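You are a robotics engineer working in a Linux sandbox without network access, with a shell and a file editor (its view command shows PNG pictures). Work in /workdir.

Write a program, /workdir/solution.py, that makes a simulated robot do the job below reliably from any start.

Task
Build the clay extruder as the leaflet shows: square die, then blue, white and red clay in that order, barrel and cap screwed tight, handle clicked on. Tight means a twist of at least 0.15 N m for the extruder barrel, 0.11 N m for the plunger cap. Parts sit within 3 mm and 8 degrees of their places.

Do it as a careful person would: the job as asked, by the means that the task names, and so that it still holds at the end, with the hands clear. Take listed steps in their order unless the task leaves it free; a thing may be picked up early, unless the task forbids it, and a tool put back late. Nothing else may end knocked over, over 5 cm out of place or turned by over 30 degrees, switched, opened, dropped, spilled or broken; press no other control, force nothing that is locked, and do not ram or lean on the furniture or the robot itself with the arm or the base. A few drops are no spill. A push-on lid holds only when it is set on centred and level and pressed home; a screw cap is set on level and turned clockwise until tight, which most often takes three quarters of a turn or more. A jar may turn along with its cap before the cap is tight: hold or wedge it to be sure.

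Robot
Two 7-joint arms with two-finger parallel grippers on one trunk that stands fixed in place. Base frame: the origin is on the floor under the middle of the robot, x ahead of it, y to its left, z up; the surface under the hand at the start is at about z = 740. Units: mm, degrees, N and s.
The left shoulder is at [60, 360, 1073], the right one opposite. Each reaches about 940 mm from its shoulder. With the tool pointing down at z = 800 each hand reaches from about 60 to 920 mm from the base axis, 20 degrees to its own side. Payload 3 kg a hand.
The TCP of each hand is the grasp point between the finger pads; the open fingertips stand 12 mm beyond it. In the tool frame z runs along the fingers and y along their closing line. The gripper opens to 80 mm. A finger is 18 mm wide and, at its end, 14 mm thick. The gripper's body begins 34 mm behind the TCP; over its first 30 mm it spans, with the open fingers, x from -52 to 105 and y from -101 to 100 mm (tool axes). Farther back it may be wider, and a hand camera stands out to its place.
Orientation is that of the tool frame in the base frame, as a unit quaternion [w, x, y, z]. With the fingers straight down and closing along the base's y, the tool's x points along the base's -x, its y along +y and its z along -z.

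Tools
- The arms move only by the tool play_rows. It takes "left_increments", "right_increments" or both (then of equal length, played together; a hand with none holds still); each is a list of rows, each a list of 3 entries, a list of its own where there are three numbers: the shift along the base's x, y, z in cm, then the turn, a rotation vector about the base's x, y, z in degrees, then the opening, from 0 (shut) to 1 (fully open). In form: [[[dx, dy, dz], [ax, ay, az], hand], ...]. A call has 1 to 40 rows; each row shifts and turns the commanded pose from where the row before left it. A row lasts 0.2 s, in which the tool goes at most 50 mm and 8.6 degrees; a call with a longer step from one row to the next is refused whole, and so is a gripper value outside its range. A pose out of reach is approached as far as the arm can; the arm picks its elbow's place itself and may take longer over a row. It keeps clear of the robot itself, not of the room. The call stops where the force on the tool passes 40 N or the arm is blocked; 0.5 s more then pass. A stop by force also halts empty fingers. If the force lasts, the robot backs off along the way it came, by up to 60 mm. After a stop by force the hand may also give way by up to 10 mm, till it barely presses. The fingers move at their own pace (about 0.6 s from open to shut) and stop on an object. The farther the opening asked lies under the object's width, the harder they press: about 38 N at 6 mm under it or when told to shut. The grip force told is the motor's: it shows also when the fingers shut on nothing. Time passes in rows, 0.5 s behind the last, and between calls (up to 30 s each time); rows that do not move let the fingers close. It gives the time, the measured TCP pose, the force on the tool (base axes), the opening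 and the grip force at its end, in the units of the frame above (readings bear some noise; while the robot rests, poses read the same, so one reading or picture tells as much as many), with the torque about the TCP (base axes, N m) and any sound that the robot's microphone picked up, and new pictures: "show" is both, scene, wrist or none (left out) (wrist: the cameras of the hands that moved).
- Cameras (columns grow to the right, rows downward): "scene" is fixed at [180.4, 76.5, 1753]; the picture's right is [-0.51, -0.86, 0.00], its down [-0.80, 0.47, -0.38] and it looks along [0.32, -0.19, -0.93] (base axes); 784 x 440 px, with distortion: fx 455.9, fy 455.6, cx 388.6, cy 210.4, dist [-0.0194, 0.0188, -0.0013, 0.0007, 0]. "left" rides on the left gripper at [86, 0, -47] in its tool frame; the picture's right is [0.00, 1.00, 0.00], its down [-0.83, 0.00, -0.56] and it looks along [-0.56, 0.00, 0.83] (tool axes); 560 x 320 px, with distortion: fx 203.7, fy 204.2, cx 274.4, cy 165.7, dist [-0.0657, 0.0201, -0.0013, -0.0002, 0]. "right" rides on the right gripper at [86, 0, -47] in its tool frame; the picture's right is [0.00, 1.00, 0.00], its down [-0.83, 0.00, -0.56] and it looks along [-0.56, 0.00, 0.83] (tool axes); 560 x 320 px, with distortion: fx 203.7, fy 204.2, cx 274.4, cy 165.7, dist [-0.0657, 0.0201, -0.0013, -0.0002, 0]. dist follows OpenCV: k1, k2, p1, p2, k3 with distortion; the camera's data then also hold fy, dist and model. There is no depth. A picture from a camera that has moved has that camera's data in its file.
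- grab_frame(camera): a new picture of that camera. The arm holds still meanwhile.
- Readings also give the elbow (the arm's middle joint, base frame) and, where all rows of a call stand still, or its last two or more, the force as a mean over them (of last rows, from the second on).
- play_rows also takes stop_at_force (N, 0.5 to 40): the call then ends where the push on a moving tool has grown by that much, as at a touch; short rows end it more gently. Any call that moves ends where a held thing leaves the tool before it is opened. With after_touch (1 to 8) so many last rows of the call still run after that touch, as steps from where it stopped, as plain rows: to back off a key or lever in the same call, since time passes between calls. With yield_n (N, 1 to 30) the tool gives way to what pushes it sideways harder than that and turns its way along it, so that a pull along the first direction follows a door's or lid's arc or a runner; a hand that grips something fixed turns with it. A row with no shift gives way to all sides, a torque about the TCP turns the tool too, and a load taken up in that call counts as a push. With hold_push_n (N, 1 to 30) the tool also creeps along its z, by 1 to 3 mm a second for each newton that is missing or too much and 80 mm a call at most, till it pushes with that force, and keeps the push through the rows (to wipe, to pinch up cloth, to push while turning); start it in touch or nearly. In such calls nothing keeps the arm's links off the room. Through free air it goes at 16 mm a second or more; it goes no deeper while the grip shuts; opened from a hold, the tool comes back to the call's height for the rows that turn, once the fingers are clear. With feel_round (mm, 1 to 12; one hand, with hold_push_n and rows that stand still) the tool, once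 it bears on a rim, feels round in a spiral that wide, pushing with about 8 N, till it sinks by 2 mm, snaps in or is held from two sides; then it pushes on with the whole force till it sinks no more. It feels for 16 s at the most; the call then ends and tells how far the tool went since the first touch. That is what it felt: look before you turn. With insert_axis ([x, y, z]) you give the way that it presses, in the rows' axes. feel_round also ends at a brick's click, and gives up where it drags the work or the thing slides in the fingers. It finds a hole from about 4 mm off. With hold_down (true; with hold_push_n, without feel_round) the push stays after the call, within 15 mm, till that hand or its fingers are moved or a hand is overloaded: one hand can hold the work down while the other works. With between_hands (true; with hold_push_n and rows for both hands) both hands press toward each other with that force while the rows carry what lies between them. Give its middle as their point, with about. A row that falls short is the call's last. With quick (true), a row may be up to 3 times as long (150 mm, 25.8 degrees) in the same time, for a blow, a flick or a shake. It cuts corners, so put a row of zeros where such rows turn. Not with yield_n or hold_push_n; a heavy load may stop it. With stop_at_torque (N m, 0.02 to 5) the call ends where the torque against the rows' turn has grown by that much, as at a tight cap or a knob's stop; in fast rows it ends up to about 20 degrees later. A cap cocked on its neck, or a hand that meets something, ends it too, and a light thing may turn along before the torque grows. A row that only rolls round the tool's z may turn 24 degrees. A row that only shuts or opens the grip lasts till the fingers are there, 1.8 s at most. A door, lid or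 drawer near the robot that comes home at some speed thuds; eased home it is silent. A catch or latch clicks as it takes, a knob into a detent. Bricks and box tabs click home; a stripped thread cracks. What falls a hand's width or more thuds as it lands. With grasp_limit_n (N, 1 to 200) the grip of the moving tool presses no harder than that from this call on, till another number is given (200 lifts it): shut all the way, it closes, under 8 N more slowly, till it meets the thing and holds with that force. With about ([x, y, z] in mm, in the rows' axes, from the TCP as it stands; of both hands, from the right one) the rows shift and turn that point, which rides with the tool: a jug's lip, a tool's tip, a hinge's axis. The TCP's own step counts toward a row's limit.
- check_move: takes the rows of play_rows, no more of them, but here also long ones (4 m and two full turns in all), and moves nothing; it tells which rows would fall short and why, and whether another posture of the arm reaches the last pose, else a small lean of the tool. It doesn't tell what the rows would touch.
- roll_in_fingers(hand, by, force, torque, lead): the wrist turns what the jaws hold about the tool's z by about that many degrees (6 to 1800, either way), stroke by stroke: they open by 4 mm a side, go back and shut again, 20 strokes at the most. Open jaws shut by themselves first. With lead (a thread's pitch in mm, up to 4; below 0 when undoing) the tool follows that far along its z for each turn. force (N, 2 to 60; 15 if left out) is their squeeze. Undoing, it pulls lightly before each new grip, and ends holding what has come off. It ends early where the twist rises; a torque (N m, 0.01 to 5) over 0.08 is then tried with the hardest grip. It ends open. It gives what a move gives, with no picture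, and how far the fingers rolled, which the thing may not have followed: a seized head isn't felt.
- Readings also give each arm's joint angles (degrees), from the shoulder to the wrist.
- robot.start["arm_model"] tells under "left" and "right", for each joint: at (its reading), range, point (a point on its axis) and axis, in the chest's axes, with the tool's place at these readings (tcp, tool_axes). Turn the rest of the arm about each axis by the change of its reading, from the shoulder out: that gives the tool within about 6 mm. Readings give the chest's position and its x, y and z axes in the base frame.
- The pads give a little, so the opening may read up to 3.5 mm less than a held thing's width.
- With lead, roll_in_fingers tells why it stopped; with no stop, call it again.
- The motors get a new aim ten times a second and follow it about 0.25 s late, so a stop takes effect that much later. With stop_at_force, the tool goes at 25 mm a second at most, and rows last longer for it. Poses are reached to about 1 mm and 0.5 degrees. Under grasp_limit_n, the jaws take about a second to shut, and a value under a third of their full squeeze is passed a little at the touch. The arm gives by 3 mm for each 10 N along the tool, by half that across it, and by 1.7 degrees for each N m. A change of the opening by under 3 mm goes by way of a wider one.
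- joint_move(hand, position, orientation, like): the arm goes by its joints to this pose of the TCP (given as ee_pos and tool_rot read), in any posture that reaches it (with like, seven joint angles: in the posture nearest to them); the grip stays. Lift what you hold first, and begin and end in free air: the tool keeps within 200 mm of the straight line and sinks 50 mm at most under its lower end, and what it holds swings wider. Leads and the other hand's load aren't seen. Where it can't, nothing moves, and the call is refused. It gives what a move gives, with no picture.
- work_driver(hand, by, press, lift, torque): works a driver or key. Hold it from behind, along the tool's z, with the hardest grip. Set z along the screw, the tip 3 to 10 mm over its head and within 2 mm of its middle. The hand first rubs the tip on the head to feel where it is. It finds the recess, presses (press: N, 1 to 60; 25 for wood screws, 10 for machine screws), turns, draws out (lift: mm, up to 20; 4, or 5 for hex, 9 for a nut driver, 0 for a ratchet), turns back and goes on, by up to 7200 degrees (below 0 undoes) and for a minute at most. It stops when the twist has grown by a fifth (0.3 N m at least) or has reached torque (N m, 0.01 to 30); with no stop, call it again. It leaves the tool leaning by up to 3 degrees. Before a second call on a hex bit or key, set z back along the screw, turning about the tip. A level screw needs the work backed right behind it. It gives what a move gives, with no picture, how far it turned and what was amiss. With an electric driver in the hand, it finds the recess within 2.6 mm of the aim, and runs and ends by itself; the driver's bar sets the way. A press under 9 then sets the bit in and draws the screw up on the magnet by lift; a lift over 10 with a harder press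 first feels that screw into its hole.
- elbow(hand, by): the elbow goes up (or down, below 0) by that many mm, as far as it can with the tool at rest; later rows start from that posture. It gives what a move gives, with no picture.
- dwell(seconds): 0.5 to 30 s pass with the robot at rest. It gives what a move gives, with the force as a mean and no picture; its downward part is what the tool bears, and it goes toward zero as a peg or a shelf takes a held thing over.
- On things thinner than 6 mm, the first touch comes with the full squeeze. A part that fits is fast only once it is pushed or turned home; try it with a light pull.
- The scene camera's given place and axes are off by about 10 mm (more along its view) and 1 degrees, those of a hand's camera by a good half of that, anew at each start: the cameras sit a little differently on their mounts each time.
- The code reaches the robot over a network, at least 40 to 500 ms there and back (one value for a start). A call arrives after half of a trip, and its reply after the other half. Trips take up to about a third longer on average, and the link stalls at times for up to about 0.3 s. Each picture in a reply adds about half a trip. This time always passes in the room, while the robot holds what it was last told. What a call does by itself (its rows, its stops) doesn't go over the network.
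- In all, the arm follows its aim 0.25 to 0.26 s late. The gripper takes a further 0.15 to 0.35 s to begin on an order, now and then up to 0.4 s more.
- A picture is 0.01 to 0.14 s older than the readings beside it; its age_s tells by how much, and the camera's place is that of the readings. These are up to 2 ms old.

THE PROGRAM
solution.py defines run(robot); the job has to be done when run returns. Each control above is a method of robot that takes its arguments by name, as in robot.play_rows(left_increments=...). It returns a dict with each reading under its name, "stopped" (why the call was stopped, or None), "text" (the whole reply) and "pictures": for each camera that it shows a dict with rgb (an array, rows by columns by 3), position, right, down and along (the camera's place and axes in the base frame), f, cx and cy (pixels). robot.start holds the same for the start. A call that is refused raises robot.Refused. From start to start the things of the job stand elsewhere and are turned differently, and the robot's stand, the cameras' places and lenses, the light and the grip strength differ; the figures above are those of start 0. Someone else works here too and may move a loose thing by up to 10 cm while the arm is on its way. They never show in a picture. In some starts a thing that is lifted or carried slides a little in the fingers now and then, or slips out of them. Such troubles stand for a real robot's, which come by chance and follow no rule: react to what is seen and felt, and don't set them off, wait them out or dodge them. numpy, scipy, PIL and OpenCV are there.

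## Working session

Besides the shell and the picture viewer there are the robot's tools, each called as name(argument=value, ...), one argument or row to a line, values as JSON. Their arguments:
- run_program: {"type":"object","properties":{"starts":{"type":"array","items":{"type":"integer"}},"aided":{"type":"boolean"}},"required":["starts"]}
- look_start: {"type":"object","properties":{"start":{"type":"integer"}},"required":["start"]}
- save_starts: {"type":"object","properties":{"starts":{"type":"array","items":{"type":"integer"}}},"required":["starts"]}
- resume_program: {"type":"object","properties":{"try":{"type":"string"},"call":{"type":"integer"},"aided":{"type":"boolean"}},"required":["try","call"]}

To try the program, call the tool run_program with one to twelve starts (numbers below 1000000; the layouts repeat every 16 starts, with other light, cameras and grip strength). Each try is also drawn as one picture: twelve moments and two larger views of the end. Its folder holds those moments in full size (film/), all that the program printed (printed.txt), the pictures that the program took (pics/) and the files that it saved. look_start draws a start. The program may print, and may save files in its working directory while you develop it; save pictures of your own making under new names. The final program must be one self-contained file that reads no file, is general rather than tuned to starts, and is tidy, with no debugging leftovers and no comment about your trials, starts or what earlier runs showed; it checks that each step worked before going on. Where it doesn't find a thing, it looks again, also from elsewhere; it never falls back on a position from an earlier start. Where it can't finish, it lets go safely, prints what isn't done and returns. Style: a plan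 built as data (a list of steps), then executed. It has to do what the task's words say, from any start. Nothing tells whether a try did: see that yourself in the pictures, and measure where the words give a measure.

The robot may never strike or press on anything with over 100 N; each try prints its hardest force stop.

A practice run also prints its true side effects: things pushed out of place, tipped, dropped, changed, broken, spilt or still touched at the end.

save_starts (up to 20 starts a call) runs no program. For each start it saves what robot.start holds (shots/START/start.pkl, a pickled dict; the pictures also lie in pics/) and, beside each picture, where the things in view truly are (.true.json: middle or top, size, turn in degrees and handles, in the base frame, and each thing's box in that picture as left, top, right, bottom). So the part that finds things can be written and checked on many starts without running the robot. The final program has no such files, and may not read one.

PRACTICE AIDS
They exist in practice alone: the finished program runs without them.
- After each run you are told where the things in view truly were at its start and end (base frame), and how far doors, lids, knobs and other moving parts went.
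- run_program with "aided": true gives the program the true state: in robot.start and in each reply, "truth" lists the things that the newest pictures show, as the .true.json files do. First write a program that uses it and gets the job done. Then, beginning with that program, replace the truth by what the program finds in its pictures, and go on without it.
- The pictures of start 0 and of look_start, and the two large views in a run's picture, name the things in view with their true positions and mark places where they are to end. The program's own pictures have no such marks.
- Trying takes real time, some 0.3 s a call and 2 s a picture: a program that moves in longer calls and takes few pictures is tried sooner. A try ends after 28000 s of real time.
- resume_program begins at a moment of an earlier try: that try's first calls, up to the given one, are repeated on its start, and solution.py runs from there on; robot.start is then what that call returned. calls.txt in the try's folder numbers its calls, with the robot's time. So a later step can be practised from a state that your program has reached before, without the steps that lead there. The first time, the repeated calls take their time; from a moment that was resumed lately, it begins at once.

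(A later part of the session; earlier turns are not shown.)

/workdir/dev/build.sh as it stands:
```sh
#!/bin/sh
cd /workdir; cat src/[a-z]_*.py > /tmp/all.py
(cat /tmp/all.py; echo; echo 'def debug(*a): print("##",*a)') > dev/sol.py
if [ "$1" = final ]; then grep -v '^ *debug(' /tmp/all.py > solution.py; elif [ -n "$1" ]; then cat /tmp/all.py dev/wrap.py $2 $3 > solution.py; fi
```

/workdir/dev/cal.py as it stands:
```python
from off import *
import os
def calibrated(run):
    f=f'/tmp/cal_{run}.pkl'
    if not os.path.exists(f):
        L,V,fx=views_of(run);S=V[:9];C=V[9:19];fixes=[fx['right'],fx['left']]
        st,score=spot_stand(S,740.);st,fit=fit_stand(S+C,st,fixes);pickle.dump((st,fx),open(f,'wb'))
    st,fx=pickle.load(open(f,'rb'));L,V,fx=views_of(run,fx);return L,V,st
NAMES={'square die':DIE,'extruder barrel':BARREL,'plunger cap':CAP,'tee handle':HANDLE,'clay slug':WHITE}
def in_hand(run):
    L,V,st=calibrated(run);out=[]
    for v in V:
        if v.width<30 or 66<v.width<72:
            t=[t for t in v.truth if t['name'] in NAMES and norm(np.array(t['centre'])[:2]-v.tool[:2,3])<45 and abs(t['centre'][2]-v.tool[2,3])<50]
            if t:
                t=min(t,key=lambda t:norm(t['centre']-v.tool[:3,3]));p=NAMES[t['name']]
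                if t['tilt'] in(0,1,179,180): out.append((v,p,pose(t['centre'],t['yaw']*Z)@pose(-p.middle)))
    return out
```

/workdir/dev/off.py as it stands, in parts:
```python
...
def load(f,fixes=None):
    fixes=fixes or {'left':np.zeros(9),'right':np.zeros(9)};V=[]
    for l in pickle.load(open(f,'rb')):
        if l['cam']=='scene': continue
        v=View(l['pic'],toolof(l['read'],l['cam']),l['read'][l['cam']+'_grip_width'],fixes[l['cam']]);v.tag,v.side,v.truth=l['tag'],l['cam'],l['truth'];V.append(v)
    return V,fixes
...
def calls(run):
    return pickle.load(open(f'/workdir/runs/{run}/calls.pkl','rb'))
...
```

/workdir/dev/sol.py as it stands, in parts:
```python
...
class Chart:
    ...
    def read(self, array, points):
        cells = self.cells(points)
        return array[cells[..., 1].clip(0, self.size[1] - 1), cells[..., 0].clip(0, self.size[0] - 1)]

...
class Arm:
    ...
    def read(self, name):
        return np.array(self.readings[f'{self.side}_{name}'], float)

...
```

```bash
cd /workdir/dev; cat > near.py <<'E'
import sys,re,pickle,numpy as np
from cal import NAMES
for run in sys.argv[1:]:
    t=open(f'/workdir/runs/{run}/out.txt').read().split('\n');L=pickle.load(open(f'/workdir/runs/{run}/calls.pkl','rb'));o=[];die=None;strokes={}
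    for n,k,r,tag in L:
        if n=='grab_frame' and not isinstance(r,tuple):
            for x in r.get('truth') or []:
                if x['name']=='square die' and 784<x['centre'][2]<787: die=(x['yaw']+45)%90-45,x['tilt']
    for i,l in enumerate(t):
        w=l.split()
        if m:=re.match(r'## held (.*) \[(.*)\]',l):
            n=int(re.match(r'\[(\d+)\]',t[i-2])[1]);c=np.array(m[2].split(),float)
            tr=[x for x in L[n][2].get('truth') or [] if np.linalg.norm(np.array(x['centre'])-c)<25 and x['name'] in NAMES]
            if tr and abs(c-tr[0]['centre']).max()>2.2 or float(t[i-1].split()[-2])<.55: o.append(f'{t[i-1][3:]} err {(c-tr[0]["centre"]).round(1) if tr else ""} tilt {tr[0]["tilt"] if tr else ""}')
        elif l.startswith('## TROUBLE') or l.startswith('## STUCK') or l.startswith('## felt'): o.append(l[3:70])
        elif l.startswith('## hover') and float(w[-1])<.55 or l.startswith('## on stand') and float(w[-1])<.6 or l.startswith('## hole') and float(w[2])<.8: o.append(l[3:70])
        elif l.startswith('## way') and float(re.search(r'(right|left) ([0-9.]+)',l)[2])>12: o.append(l[3:60])
        elif l.startswith('## stroke'): strokes[w[2]+w[3]]=strokes.get(w[2]+w[3],0)+1
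        elif "'stop_at_force': 8" in l and 'stopped' in l: o.append('settle stopped')
    print(run[9:],'die',die,list(strokes.items()),'refused',sum('REFUSED' in l for l in t),*['\n    '+x for x in o])
E
python3 near.py $(ls ../runs | grep ^047)
```

```text
147 die (-3.0, 0) [('barrel0.22', 8), ('cap0.12', 8), ('cap0.42', 1)] refused 1 
    felt 11.7 [-2.2  0.9]
152 die (0.0, 0) [('barrel0.22', 8), ('cap0.12', 8), ('cap0.29', 1)] refused 0 
    TROUBLE the square die slipped out of the fingers 
    hole 0.05 [array([-0.6,  0. , -2.7]), array([-0.1, -0. , 29.6]), ar 
    hover white clay [0. 0. 0.] 0.0 
    TROUBLE the white clay is no longer where it was 
    in hand handle [2.5 0.2 0.3] 0.71 19 err [-0.9 -0.9  2.3] tilt 0
153 die (0.0, 0) [('barrel0.22', 8), ('cap0.12', 8), ('cap0.42', 1)] refused 1
154 die (1.0, 0) [('barrel0.22', 8), ('cap0.12', 8), ('cap0.42', 1)] refused 0
155 die (2.0, 0) [('barrel0.22', 8), ('cap0.12', 8), ('cap0.32', 1)] refused 0
156 die (-1.0, 0) [('barrel0.22', 8), ('cap0.12', 8), ('cap0.42', 1)] refused 0 
    TROUBLE the square die slipped out of the fingers 
    hole 0.18 [array([ 0.5,  1.9, -3. ]), array([-1.5,  0.6, 30.2]), ar 
    felt 5.6 [-0.8  0. ]
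157 die (-2.0, 0) [('barrel0.22', 8), ('cap0.12', 8), ('cap0.42', 1)] refused 0 
    in hand handle [ 5.2 -1.7  0.3] 0.81 19 err [ 0.1  1.7 -3.1] tilt 0
158 die (-5.0, 0) [('barrel0.22', 8), ('cap0.12', 8), ('cap0.42', 1)] refused 0
159 die (-3.0, 0) [('barrel0.22', 8), ('cap0.12', 8), ('cap0.39', 1)] refused 0 
    felt 9.2 [-0.7 -0.8] 
    felt 9.9 [-0.2  0.7]
161 die (-3.0, 0) [('barrel0.22', 8), ('cap0.12', 8), ('cap0.39', 1)] refused 0 
    hover red clay [-6.9 -2.2  0. ] 0.08 
    TROUBLE the red clay is no longer where it was
```

```bash
cd /workdir && dev/build.sh final && wc -l solution.py && grep -c debug solution.py; awk 'length>120' solution.py | wc -l; python3 -c "import solution; print('ok')"; grep -n "open(\|imwrite\|pickle\|truth" solution.py | head; ls runs | tail -5
```

```text
1686 solution.py
0
0
ok
047_start156
047_start157
047_start158
047_start159
047_start161
```

```bash
cd /workdir && cp solution.py dev/final_v29.py
```

```text
(no output)
```

run_program(
  starts=[162,163,164,165,166,167,168,169,170,171],
)

```text
start 162: the program ran to its end; ended at 931 s after 538 calls; force stops 0; side effects: none; picture: runs/048_start162/film.png
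truly, at the start (base frame, mm): square die middle [574.0, 191.0, 761.0], turned -77.0 degrees; clay slug middle [825.0, 7.0, 750.0], turned 45.0 degrees; clay slug middle [896.0, -370.0, 750.0], turned -145.0 degrees; clay slug middle [765.0, -186.0, 750.0], turned 93.0 degrees; extruder barrel middle [672.0, 125.0, 802.0], turned -77.0 degrees; plunger cap middle [825.0, -123.0, 781.0], turned 5.0 degrees; tee handle middle [702.0, -99.0, 750.0], turned -17.0 degrees; triangle die middle [587.0, 136.0, 761.0], turned -77.0 degrees; die board middle [626.0, 145.0, 755.0], turned -77.0 degrees; round die middle [600.0, 80.0, 761.0], turned -77.0 degrees; small tile middle [675.0, -250.0, 743.0], turned -90.0 degrees; leaf rod middle [675.0, 338.0, 763.0], turned -103.0 degrees; leaf rod middle [675.0, 397.0, 763.0], turned -80.0 degrees; filler rod middle [675.0, 456.0, 763.0], turned -97.0 degrees; leaf rod middle [750.0, 397.0, 763.0], turned -91.0 degrees; clay work tile middle [715.0, 455.0, 743.0], turned -90.0 degrees
truly, at the end (base frame, mm): square die middle [710.0, -30.0, 785.0], turned -90.0 degrees; clay slug middle [710.0, -30.0, 798.0], turned -72.0 degrees; extruder barrel middle [710.0, -30.0, 840.0], turned -89.0 degrees; plunger cap middle [710.0, -30.0, 925.0], turned -6.0 degrees; tee handle middle [710.0, -30.0, 967.0], turned 90.0 degrees; leaf rod middle [675.0, 397.0, 763.0], turned -80.0 degrees; leaf rod middle [675.0, 338.0, 763.0], turned -103.0 degrees; filler rod middle [675.0, 456.0, 763.0], turned -97.0 degrees; filler rod middle [675.0, 513.0, 763.0], turned -85.0 degrees; triangle die middle [587.0, 136.0, 761.0], turned -77.0 degrees

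start 163: the program ran to its end; ended at 939 s after 510 calls; force stops 0; side effects: none; picture: runs/048_start163/film.png
truly, at the start (base frame, mm): square die middle [521.0, 237.0, 761.0], turned -91.0 degrees; clay slug middle [691.0, -20.0, 750.0], turned 89.0 degrees; clay slug middle [628.0, -121.0, 750.0], turned 104.0 degrees; clay slug middle [674.0, -108.0, 750.0], turned 56.0 degrees; extruder barrel middle [600.0, 149.0, 802.0], turned -91.0 degrees; plunger cap middle [502.0, -98.0, 781.0], turned -97.0 degrees; tee handle middle [664.0, -188.0, 750.0], turned 54.0 degrees; small tile middle [575.0, -250.0, 743.0], turned -90.0 degrees; triangle die middle [520.0, 180.0, 761.0], turned -91.0 degrees; die board middle [560.0, 179.0, 755.0], turned -91.0 degrees; leaf rod middle [575.0, 338.0, 763.0], turned -103.0 degrees; round die middle [520.0, 123.0, 761.0], turned -91.0 degrees; leaf rod middle [575.0, 397.0, 763.0], turned -80.0 degrees; leaf rod middle [650.0, 397.0, 763.0], turned -91.0 degrees; leaflet middle [856.0, 37.0, 873.0], turned -96.0 degrees; filler rod middle [575.0, 456.0, 763.0], turned -97.0 degrees
truly, at the end (base frame, mm): clay slug middle [610.0, -29.0, 818.0], turned 101.0 degrees; clay slug middle [609.0, -30.0, 838.0], turned 56.0 degrees; extruder barrel middle [610.0, -30.0, 840.0], turned -97.0 degrees; plunger cap middle [610.0, -30.0, 925.0], turned -97.0 degrees; tee handle middle [610.0, -30.0, 967.0], turned 90.0 degrees; leaf rod middle [575.0, 397.0, 763.0], turned -80.0 degrees; leaf rod middle [575.0, 338.0, 763.0], turned -103.0 degrees; filler rod middle [575.0, 456.0, 763.0], turned -97.0 degrees; filler rod middle [575.0, 513.0, 763.0], turned -85.0 degrees; leaf rod middle [650.0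, 397.0, 763.0], turned -91.0 degrees; triangle die middle [520.0, 180.0, 761.0], turned -91.0 degrees; small tile middle [575.0, -250.0, 743.0], turned -90.0 degrees; clay work tile middle [615.0, 455.0, 743.0], turned -90.0 degrees; filler rod middle [575.0, 570.0, 763.0], turned -102.0 degrees; filler rod middle [655.0, 456.0, 763.0], turned -90.0 degrees; filler rod middle [655.0, 513.0, 763.0], turned -91.0 degrees

start 164: the program ran to its end; ended at 904 s after 477 calls; force stops 0; side effects: none; picture: runs/048_start164/film.png
truly, at the start (base frame, mm): square die middle [642.0, 211.0, 761.0], turned -91.0 degrees; clay slug middle [503.0, -187.0, 750.0], turned -69.0 degrees; clay slug middle [446.0, -328.0, 750.0], turned -7.0 degrees; clay slug middle [594.0, -9.0, 750.0], turned -10.0 degrees; extruder barrel middle [720.0, 123.0, 802.0], turned -91.0 degrees; plunger cap middle [562.0, -62.0, 781.0], turned 54.0 degrees; tee handle middle [708.0, -456.0, 750.0], turned 111.0 degrees; small tile middle [625.0, -300.0, 743.0], turned -90.0 degrees; round die middle [640.0, 97.0, 761.0], turned -91.0 degrees; triangle die middle [641.0, 154.0, 761.0], turned -91.0 degrees
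truly, at the end (base frame, mm): extruder barrel middle [660.0, -80.0, 840.0], turned -104.0 degrees; plunger cap middle [660.0, -80.0, 925.0], turned 70.0 degrees; tee handle middle [660.0, -80.0, 967.0], turned -90.0 degrees; filler rod middle [625.0, 406.0, 763.0], turned -97.0 degrees; leaf rod middle [625.0, 347.0, 763.0], turned -80.0 degrees; filler rod middle [625.0, 463.0, 763.0], turned -85.0 degrees; leaf rod middle [625.0, 288.0, 763.0], turned -103.0 degrees; filler rod middle [625.0, 520.0, 763.0], turned -102.0 degrees; small tile middle [625.0, -300.0, 743.0], turned -90.0 degrees; clay work tile middle [665.0, 405.0, 743.0], turned -90.0 degrees; leaf rod middle [700.0, 347.0, 763.0], turned -91.0 degrees; filler rod middle [705.0, 406.0, 763.0], turned -90.0 degrees; filler rod middle [705.0, 463.0, 763.0], turned -91.0 degrees

start 165: the program ran to its end; ended at 893 s after 475 calls; force stops 0; side effects: none; picture: runs/048_start165/film.png
truly, at the start (base frame, mm): square die middle [574.0, 220.0, 761.0], turned -96.0 degrees; clay slug middle [754.0, -46.0, 750.0], turned -73.0 degrees; clay slug middle [728.0, -156.0, 750.0], turned -28.0 degrees; clay slug middle [488.0, -331.0, 750.0], turned -32.0 degrees; extruder barrel middle [644.0, 124.0, 802.0], turned -96.0 degrees; plunger cap middle [481.0, -55.0, 781.0], turned 35.0 degrees; tee handle middle [457.0, -263.0, 750.0], turned 137.0 degrees; small tile middle [575.0, -250.0, 743.0], turned -90.0 degrees; triangle die middle [568.0, 163.0, 761.0], turned -96.0 degrees; round die middle [562.0, 106.0, 761.0], turned -96.0 degrees; leaf rod middle [575.0, 338.0, 763.0], turned -103.0 degrees; die board middle [608.0, 159.0, 755.0], turned -96.0 degrees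; leaf rod middle [575.0, 397.0, 763.0], turned -80.0 degrees; leaf rod middle [650.0, 397.0, 763.0], turned -91.0 degrees; filler rod middle [575.0, 456.0, 763.0], turned -97.0 degrees
truly, at the end (base frame, mm): square die middle [609.0, -30.0, 785.0], turned -89.0 degrees; clay slug middle [610.0, -30.0, 798.0], turned -71.0 degrees; clay slug middle [610.0, -29.0, 838.0], turned -35.0 degrees; extruder barrel middle [610.0, -30.0, 840.0], turned -121.0 degrees; plunger cap middle [610.0, -30.0, 925.0], turned 26.0 degrees; tee handle middle [610.0, -30.0, 967.0], turned 90.0 degrees; leaf rod middle [575.0, 397.0, 763.0], turned -80.0 degrees; leaf rod middle [575.0, 338.0, 763.0], turned -103.0 degrees; filler rod middle [575.0, 456.0, 763.0], turned -97.0 degrees; filler rod middle [575.0, 513.0, 763.0], turned -85.0 degrees; leaf rod middle [650.0, 397.0, 763.0], turned -91.0 degrees; small tile middle [575.0, -250.0, 743.0], turned -90.0 degrees; clay work tile middle [615.0, 455.0, 743.0], turned -90.0 degrees; filler rod middle [575.0, 570.0, 763.0], turned -102.0 degrees; filler rod middle [655.0, 456.0, 763.0], turned -90.0 degrees; filler rod middle [655.0, 513.0, 763.0], turned -91.0 degrees

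start 166: the program ran to its end; ended at 990 s after 499 calls; force stops 0; side effects: none; picture: runs/048_start166/film.png
truly, at the start (base frame, mm): square die middle [643.0, 189.0, 761.0], turned -79.0 degrees; clay slug middle [479.0, -43.0, 750.0], turned 1.0 degrees; clay slug middle [614.0, -120.0, 756.0], turned 98.0 degrees; extruder barrel middle [738.0, 119.0, 802.0], turned -79.0 degrees; plunger cap middle [581.0, -15.0, 781.0], turned -91.0 degrees; tee handle middle [767.0, -171.0, 750.0], turned 103.0 degrees; small tile middle [622.0, -211.0, 743.0], turned -96.0 degrees; leaf rod middle [625.0, 338.0, 763.0], turned -103.0 degrees; triangle die middle [654.0, 133.0, 761.0], turned -79.0 degrees; leaf rod middle [625.0, 397.0, 763.0], turned -80.0 degrees; round die middle [665.0, 77.0, 761.0], turned -79.0 degrees; die board middle [693.0, 141.0, 755.0], turned -79.0 degrees; leaf rod middle [700.0, 397.0, 763.0], turned -91.0 degrees; filler rod middle [625.0, 456.0, 763.0], turned -97.0 degrees; filler rod middle [705.0, 456.0, 763.0], turned -90.0 degrees; clay work tile middle [665.0, 455.0, 743.0], turned -90.0 degrees
truly, at the end (base frame, mm): square die middle [660.0, -30.0, 785.0], turned -91.0 degrees; clay slug middle [660.0, -29.0, 798.0], turned 10.0 degrees; extruder barrel middle [660.0, -30.0, 840.0], turned -96.0 degrees; plunger cap middle [660.0, -30.0, 925.0], turned -90.0 degrees; tee handle middle [660.0, -30.0, 967.0], turned 86.0 degrees; leaf rod middle [625.0, 397.0, 763.0], turned -80.0 degrees; leaf rod middle [625.0, 338.0, 763.0], turned -103.0 degrees; filler rod middle [625.0, 456.0, 763.0], turned -97.0 degrees; filler rod middle [625.0, 513.0, 763.0], turned -85.0 degrees; filler rod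 middle [625.0, 570.0, 763.0], turned -102.0 degrees; clay work tile middle [665.0, 455.0, 743.0], turned -90.0 degrees; leaf rod middle [700.0, 397.0, 763.0], turned -91.0 degrees; small tile middle [622.0, -211.0, 743.0], turned -96.0 degrees; filler rod middle [705.0, 456.0, 763.0], turned -90.0 degrees

start 167: the program ran to its end; ended at 988 s after 506 calls; force stops 0; side effects: none; picture: runs/048_start167/film.png
truly, at the start (base frame, mm): square die middle [763.0, 162.0, 761.0], turned -102.0 degrees; clay slug middle [844.0, -220.0, 750.0], turned 9.0 degrees; clay slug middle [840.0, -290.0, 750.0], turned -153.0 degrees; clay slug middle [811.0, -387.0, 750.0], turned 142.0 degrees; extruder barrel middle [824.0, 61.0, 802.0], turned -102.0 degrees; plunger cap middle [862.0, -70.0, 781.0], turned 33.0 degrees; tee handle middle [668.0, -70.0, 750.0], turned 136.0 degrees; leaf rod middle [725.0, 238.0, 763.0], turned -103.0 degrees; leaf rod middle [725.0, 297.0, 763.0], turned -80.0 degrees; triangle die middle [752.0, 106.0, 761.0], turned -102.0 degrees; round die middle [740.0, 51.0, 761.0], turned -102.0 degrees; filler rod middle [725.0, 356.0, 763.0], turned -97.0 degrees; leaf rod middle [800.0, 297.0, 763.0], turned -91.0 degrees; die board middle [791.0, 98.0, 755.0], turned -102.0 degrees; small tile middle [725.0, -350.0, 743.0], turned -90.0 degrees; clay work tile middle [765.0, 355.0, 743.0], turned -90.0 degrees
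truly, at the end (base frame, mm): square die middle [760.0, -129.0, 785.0], turned -3.0 degrees; clay slug middle [760.0, -129.0, 798.0], turned 10.0 degrees; clay slug middle [761.0, -130.0, 818.0], turned -148.0 degrees; clay slug middle [761.0, -129.0, 838.0], turned 153.0 degrees; extruder barrel middle [760.0, -130.0, 840.0], turned -97.0 degrees; plunger cap middle [760.0, -130.0, 925.0], turned 22.0 degrees; tee handle middle [760.0, -130.0, 967.0], turned -90.0 degrees; filler rod middle [725.0, 413.0, 763.0], turned -85.0 degrees; filler rod middle [725.0, 356.0, 763.0], turned -97.0 degrees

start 168: the program ran to its end; ended at 920 s after 550 calls; force stops 0; side effects: none; picture: runs/048_start168/film.png
truly, at the start (base frame, mm): square die middle [491.0, 202.0, 761.0], turned -86.0 degrees; clay slug middle [662.0, -210.0, 750.0], turned 50.0 degrees; clay slug middle [384.0, -205.0, 750.0], turned 36.0 degrees; clay slug middle [609.0, 2.0, 750.0], turned 25.0 degrees; extruder barrel middle [577.0, 120.0, 802.0], turned -86.0 degrees; plunger cap middle [663.0, -73.0, 781.0], turned 137.0 degrees; tee handle middle [749.0, -274.0, 750.0], turned 109.0 degrees; triangle die middle [495.0, 145.0, 761.0], turned -86.0 degrees; round die middle [498.0, 88.0, 761.0], turned -86.0 degrees; die board middle [535.0, 147.0, 755.0], turned -86.0 degrees; leaf rod middle [525.0, 288.0, 763.0], turned -103.0 degrees; leaf rod middle [525.0, 347.0, 763.0], turned -80.0 degrees; leaf rod middle [600.0, 347.0, 763.0], turned -91.0 degrees; small tile middle [525.0, -300.0, 743.0], turned -90.0 degrees; filler rod middle [525.0, 406.0, 763.0], turned -97.0 degrees; filler rod middle [605.0, 406.0, 763.0], turned -90.0 degrees
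truly, at the end (base frame, mm): clay slug middle [560.0, -80.0, 818.0], turned 55.0 degrees; clay slug middle [560.0, -79.0, 838.0], turned 23.0 degrees; extruder barrel middle [560.0, -80.0, 840.0], turned -107.0 degrees; plunger cap middle [560.0, -80.0, 925.0], turned 129.0 degrees; tee handle middle [560.0, -80.0, 967.0], turned 90.0 degrees; filler rod middle [525.0, 406.0, 763.0], turned -97.0 degrees; leaf rod middle [525.0, 347.0, 763.0], turned -80.0 degrees; filler rod middle [525.0, 463.0, 763.0], turned -85.0 degrees; leaf rod middle [525.0, 288.0, 763.0], turned -103.0 degrees; filler rod middle [525.0, 520.0, 763.0], turned -102.0 degrees; small tile middle [525.0, -300.0, 743.0], turned -90.0 degrees; leaf rod middle [600.0, 347.0, 763.0], turned -91.0 degrees; filler rod middle [605.0, 406.0, 763.0], turned -90.0 degrees; clay work tile middle [565.0, 405.0, 743.0], turned -90.0 degrees; filler rod middle [605.0, 463.0, 763.0], turned -91.0 degrees; filler rod middle [605.0, 520.0, 763.0], turned -93.0 degrees
drop in the white clay: the white clay is no longer where it was

start 169: the program ran to its end; ended at 879 s after 500 calls; force stops 0; side effects: none; picture: runs/048_start169/film.png
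truly, at the start (base frame, mm): square die middle [535.0, 206.0, 761.0], turned -94.0 degrees; clay slug middle [679.0, -303.0, 750.0], turned 44.0 degrees; clay slug middle [675.0, -185.0, 750.0], turned -10.0 degrees; clay slug middle [478.0, -344.0, 750.0], turned 91.0 degrees; extruder barrel middle [609.0, 114.0, 802.0], turned -94.0 degrees; plunger cap middle [529.0, -195.0, 781.0], turned 82.0 degrees; tee handle middle [368.0, -262.0, 750.0], turned 96.0 degrees; small tile middle [539.0, -339.0, 743.0], turned -86.0 degrees; leaf rod middle [525.0, 288.0, 763.0], turned -103.0 degrees; leaf rod middle [600.0, 347.0, 763.0], turned -91.0 degrees; triangle die middle [532.0, 149.0, 761.0], turned -94.0 degrees; leaf rod middle [525.0, 347.0, 763.0], turned -80.0 degrees; die board middle [571.0, 147.0, 755.0], turned -94.0 degrees; filler rod middle [605.0, 406.0, 763.0], turned -90.0 degrees; round die middle [528.0, 92.0, 761.0], turned -94.0 degrees; filler rod middle [525.0, 406.0, 763.0], turned -97.0 degrees
truly, at the end (base frame, mm): square die middle [560.0, -80.0, 785.0], turned -88.0 degrees; clay slug middle [560.0, -79.0, 798.0], turned 39.0 degrees; clay slug middle [560.0, -81.0, 818.0], turned 4.0 degrees; extruder barrel middle [560.0, -80.0, 840.0], turned -110.0 degrees; plunger cap middle [560.0, -80.0, 925.0], turned 88.0 degrees; tee handle middle [560.0, -80.0, 967.0], turned 89.0 degrees; filler rod middle [525.0, 406.0, 763.0], turned -97.0 degrees; leaf rod middle [525.0, 347.0, 763.0], turned -80.0 degrees; filler rod middle [525.0, 463.0, 763.0], turned -85.0 degrees; leaf rod middle [525.0, 288.0, 763.0], turned -103.0 degrees; filler rod middle [525.0, 520.0, 763.0], turned -102.0 degrees; small tile middle [539.0, -339.0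, 743.0], turned -86.0 degrees; leaf rod middle [600.0, 347.0, 763.0], turned -91.0 degrees; filler rod middle [605.0, 406.0, 763.0], turned -90.0 degrees; clay work tile middle [565.0, 405.0, 743.0], turned -90.0 degrees; filler rod middle [605.0, 463.0, 763.0], turned -91.0 degrees

start 170: the program ran to its end; ended at 957 s after 486 calls; force stops 0; side effects: none; picture: runs/048_start170/film.png
truly, at the start (base frame, mm): square die middle [571.0, 200.0, 761.0], turned -112.0 degrees; clay slug middle [661.0, -418.0, 750.0], turned 131.0 degrees; clay slug middle [627.0, -278.0, 750.0], turned 73.0 degrees; clay slug middle [547.0, -204.0, 756.0], turned -53.0 degrees; extruder barrel middle [612.0, 89.0, 802.0], turned -112.0 degrees; plunger cap middle [657.0, -170.0, 781.0], turned 146.0 degrees; tee handle middle [679.0, -295.0, 750.0], turned 75.0 degrees; triangle die middle [549.0, 148.0, 761.0], turned -112.0 degrees; small tile middle [520.0, -243.0, 743.0], turned -87.0 degrees; leaf rod middle [525.0, 288.0, 763.0], turned -103.0 degrees; die board middle [586.0, 132.0, 755.0], turned -112.0 degrees; leaf rod middle [600.0, 347.0, 763.0], turned -91.0 degrees; round die middle [527.0, 95.0, 761.0], turned -112.0 degrees; leaf rod middle [525.0, 347.0, 763.0], turned -80.0 degrees; filler rod middle [605.0, 406.0, 763.0], turned -90.0 degrees; filler rod middle [525.0, 406.0, 763.0], turned -97.0 degrees
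truly, at the end (base frame, mm): square die middle [560.0, -80.0, 785.0], turned -85.0 degrees; clay slug middle [560.0, -80.0, 798.0], turned 127.0 degrees; clay slug middle [560.0, -80.0, 818.0], turned 45.0 degrees; extruder barrel middle [560.0, -80.0, 840.0], turned -134.0 degrees; plunger cap middle [560.0, -80.0, 925.0], turned 146.0 degrees; tee handle middle [560.0, -80.0, 967.0], turned 90.0 degrees; filler rod middle [525.0, 406.0, 763.0], turned -97.0 degrees; leaf rod middle [525.0, 347.0, 763.0], turned -80.0 degrees; filler rod middle [525.0, 463.0, 763.0], turned -85.0 degrees; leaf rod middle [525.0, 288.0, 763.0], turned -103.0 degrees; filler rod middle [525.0, 520.0, 763.0], turned -102.0 degrees; leaf rod middle [600.0, 347.0, 763.0], turned -91.0 degrees; filler rod middle [605.0, 406.0, 763.0], turned -90.0 degrees; clay work tile middle [565.0, 405.0, 743.0], turned -90.0 degrees; filler rod middle [605.0, 463.0, 763.0], turned -91.0 degrees; small tile middle [520.0, -243.0, 743.0], turned -87.0 degrees

start 171: the program ran to its end; ended at 1009 s after 502 calls; force stops 0; side effects: none; picture: runs/048_start171/film.png
truly, at the start (base frame, mm): square die middle [675.0, 109.0, 761.0], turned -91.0 degrees; clay slug middle [767.0, -183.0, 750.0], turned 96.0 degrees; clay slug middle [502.0, -209.0, 756.0], turned 1.0 degrees; clay slug middle [551.0, -263.0, 756.0], turned -131.0 degrees; extruder barrel middle [753.0, 21.0, 802.0], turned -91.0 degrees; plunger cap middle [681.0, -363.0, 781.0], turned 17.0 degrees; tee handle middle [760.0, -324.0, 750.0], turned -104.0 degrees; triangle die middle [673.0, 52.0, 761.0], turned -91.0 degrees; leaf rod middle [625.0, 238.0, 763.0], turned -103.0 degrees;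 small tile middle [542.0, -292.0, 743.0], turned -58.0 degrees; round die middle [672.0, -5.0, 761.0], turned -91.0 degrees; leaf rod middle [625.0, 297.0, 763.0], turned -80.0 degrees; die board middle [713.0, 52.0, 755.0], turned -91.0 degrees; leaf rod middle [700.0, 297.0, 763.0], turned -91.0 degrees; filler rod middle [625.0, 356.0, 763.0], turned -97.0 degrees; filler rod middle [705.0, 356.0, 763.0], turned -90.0 degrees
truly, at the end (base frame, mm): square die middle [660.0, -129.0, 785.0], turned -91.0 degrees; clay slug middle [661.0, -130.0, 798.0], turned 117.0 degrees; clay slug middle [661.0, -130.0, 818.0], turned -1.0 degrees; clay slug middle [660.0, -130.0, 838.0], turned -138.0 degrees; extruder barrel middle [660.0, -130.0, 840.0], turned -107.0 degrees; plunger cap middle [660.0, -130.0, 925.0], turned 16.0 degrees; tee handle middle [660.0, -130.0, 967.0], turned -90.0 degrees; small tile middle [542.0, -292.0, 743.0], turned -58.0 degrees; filler rod middle [625.0, 413.0, 763.0], turned -85.0 degrees; filler rod middle [625.0, 356.0, 763.0], turned -97.0 degrees; filler rod middle [625.0, 470.0, 763.0], turned -102.0 degrees; leaf rod middle [625.0, 297.0, 763.0], turned -80.0 degrees; leaf rod middle [625.0, 238.0, 763.0], turned -103.0 degrees; clay work tile middle [665.0, 355.0, 743.0], turned -90.0 degrees; filler rod middle [705.0, 413.0, 763.0], turned -91.0 degrees; filler rod middle [705.0, 356.0, 763.0], turned -90.0 degrees
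drop in the blue clay: the blue clay is no longer where it was
```

View /workdir/runs/048_start164/film.png

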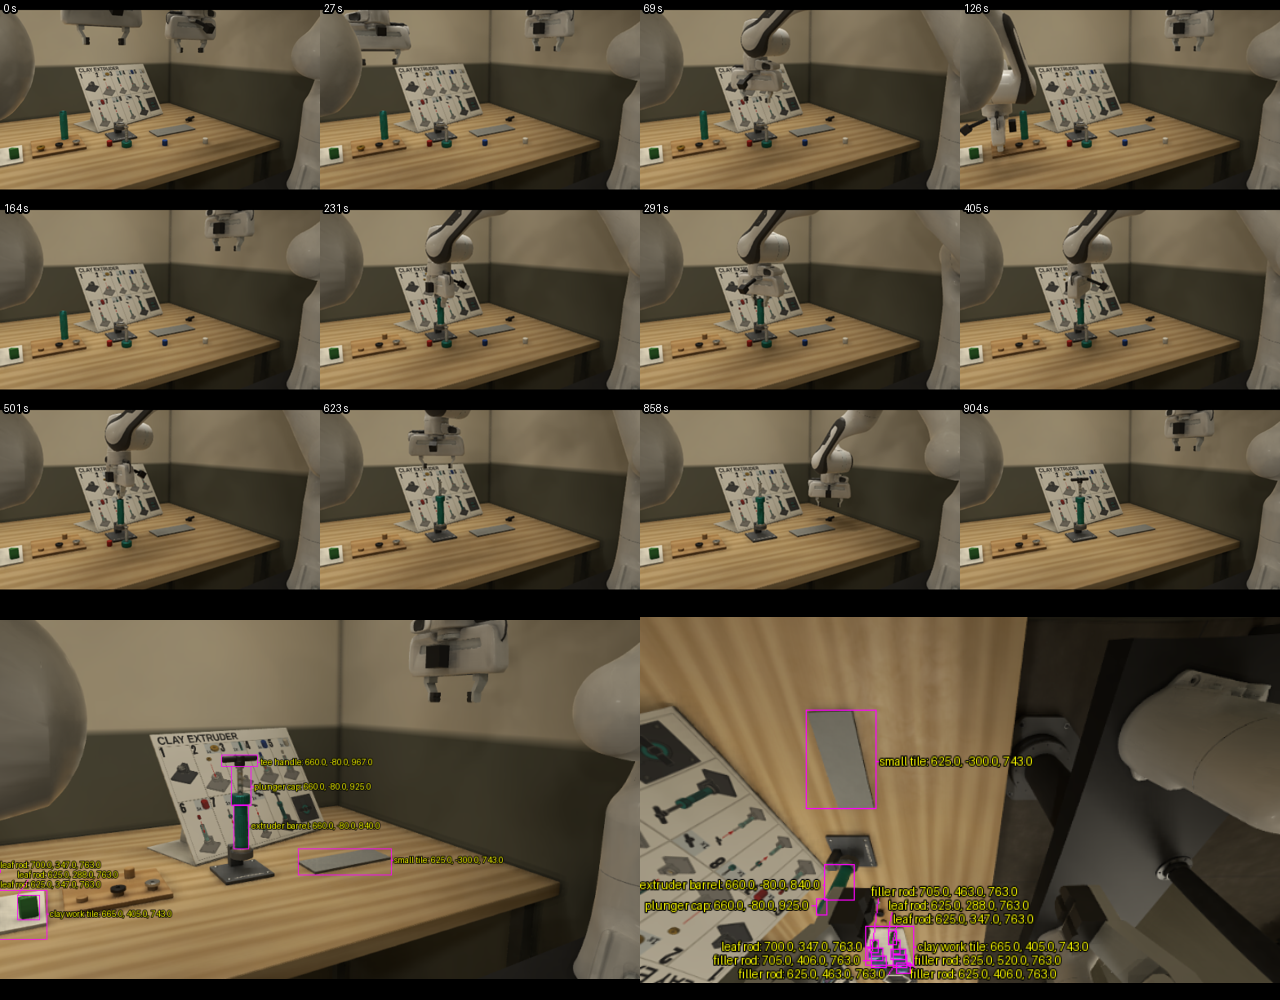

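```bash
cd /workdir; for s in 162 163 164 165 166 167 168 169 170 171; do echo "== $s"; cat runs/048_start$s/printed.txt; done; ls runs/048_start164 runs/048_start164/film; ls runs/048_start164/pics | wc -l
```

```text
== 162
== 163
== 164
== 165
== 166
== 167
== 168
drop in the white clay: the white clay is no longer where it was
== 169
== 170
== 171
drop in the blue clay: the blue clay is no longer where it was
runs/048_start164:
calls.txt
film
film.png
pics
printed.txt
solution.py

runs/048_start164/film:
00_0s.png
01_27s.png
02_69s.png
03_126s.png
04_164s.png
05_231s.png
06_291s.png
07_405s.png
08_501s.png
09_623s.png
10_858s.png
11_904s.png
128
```

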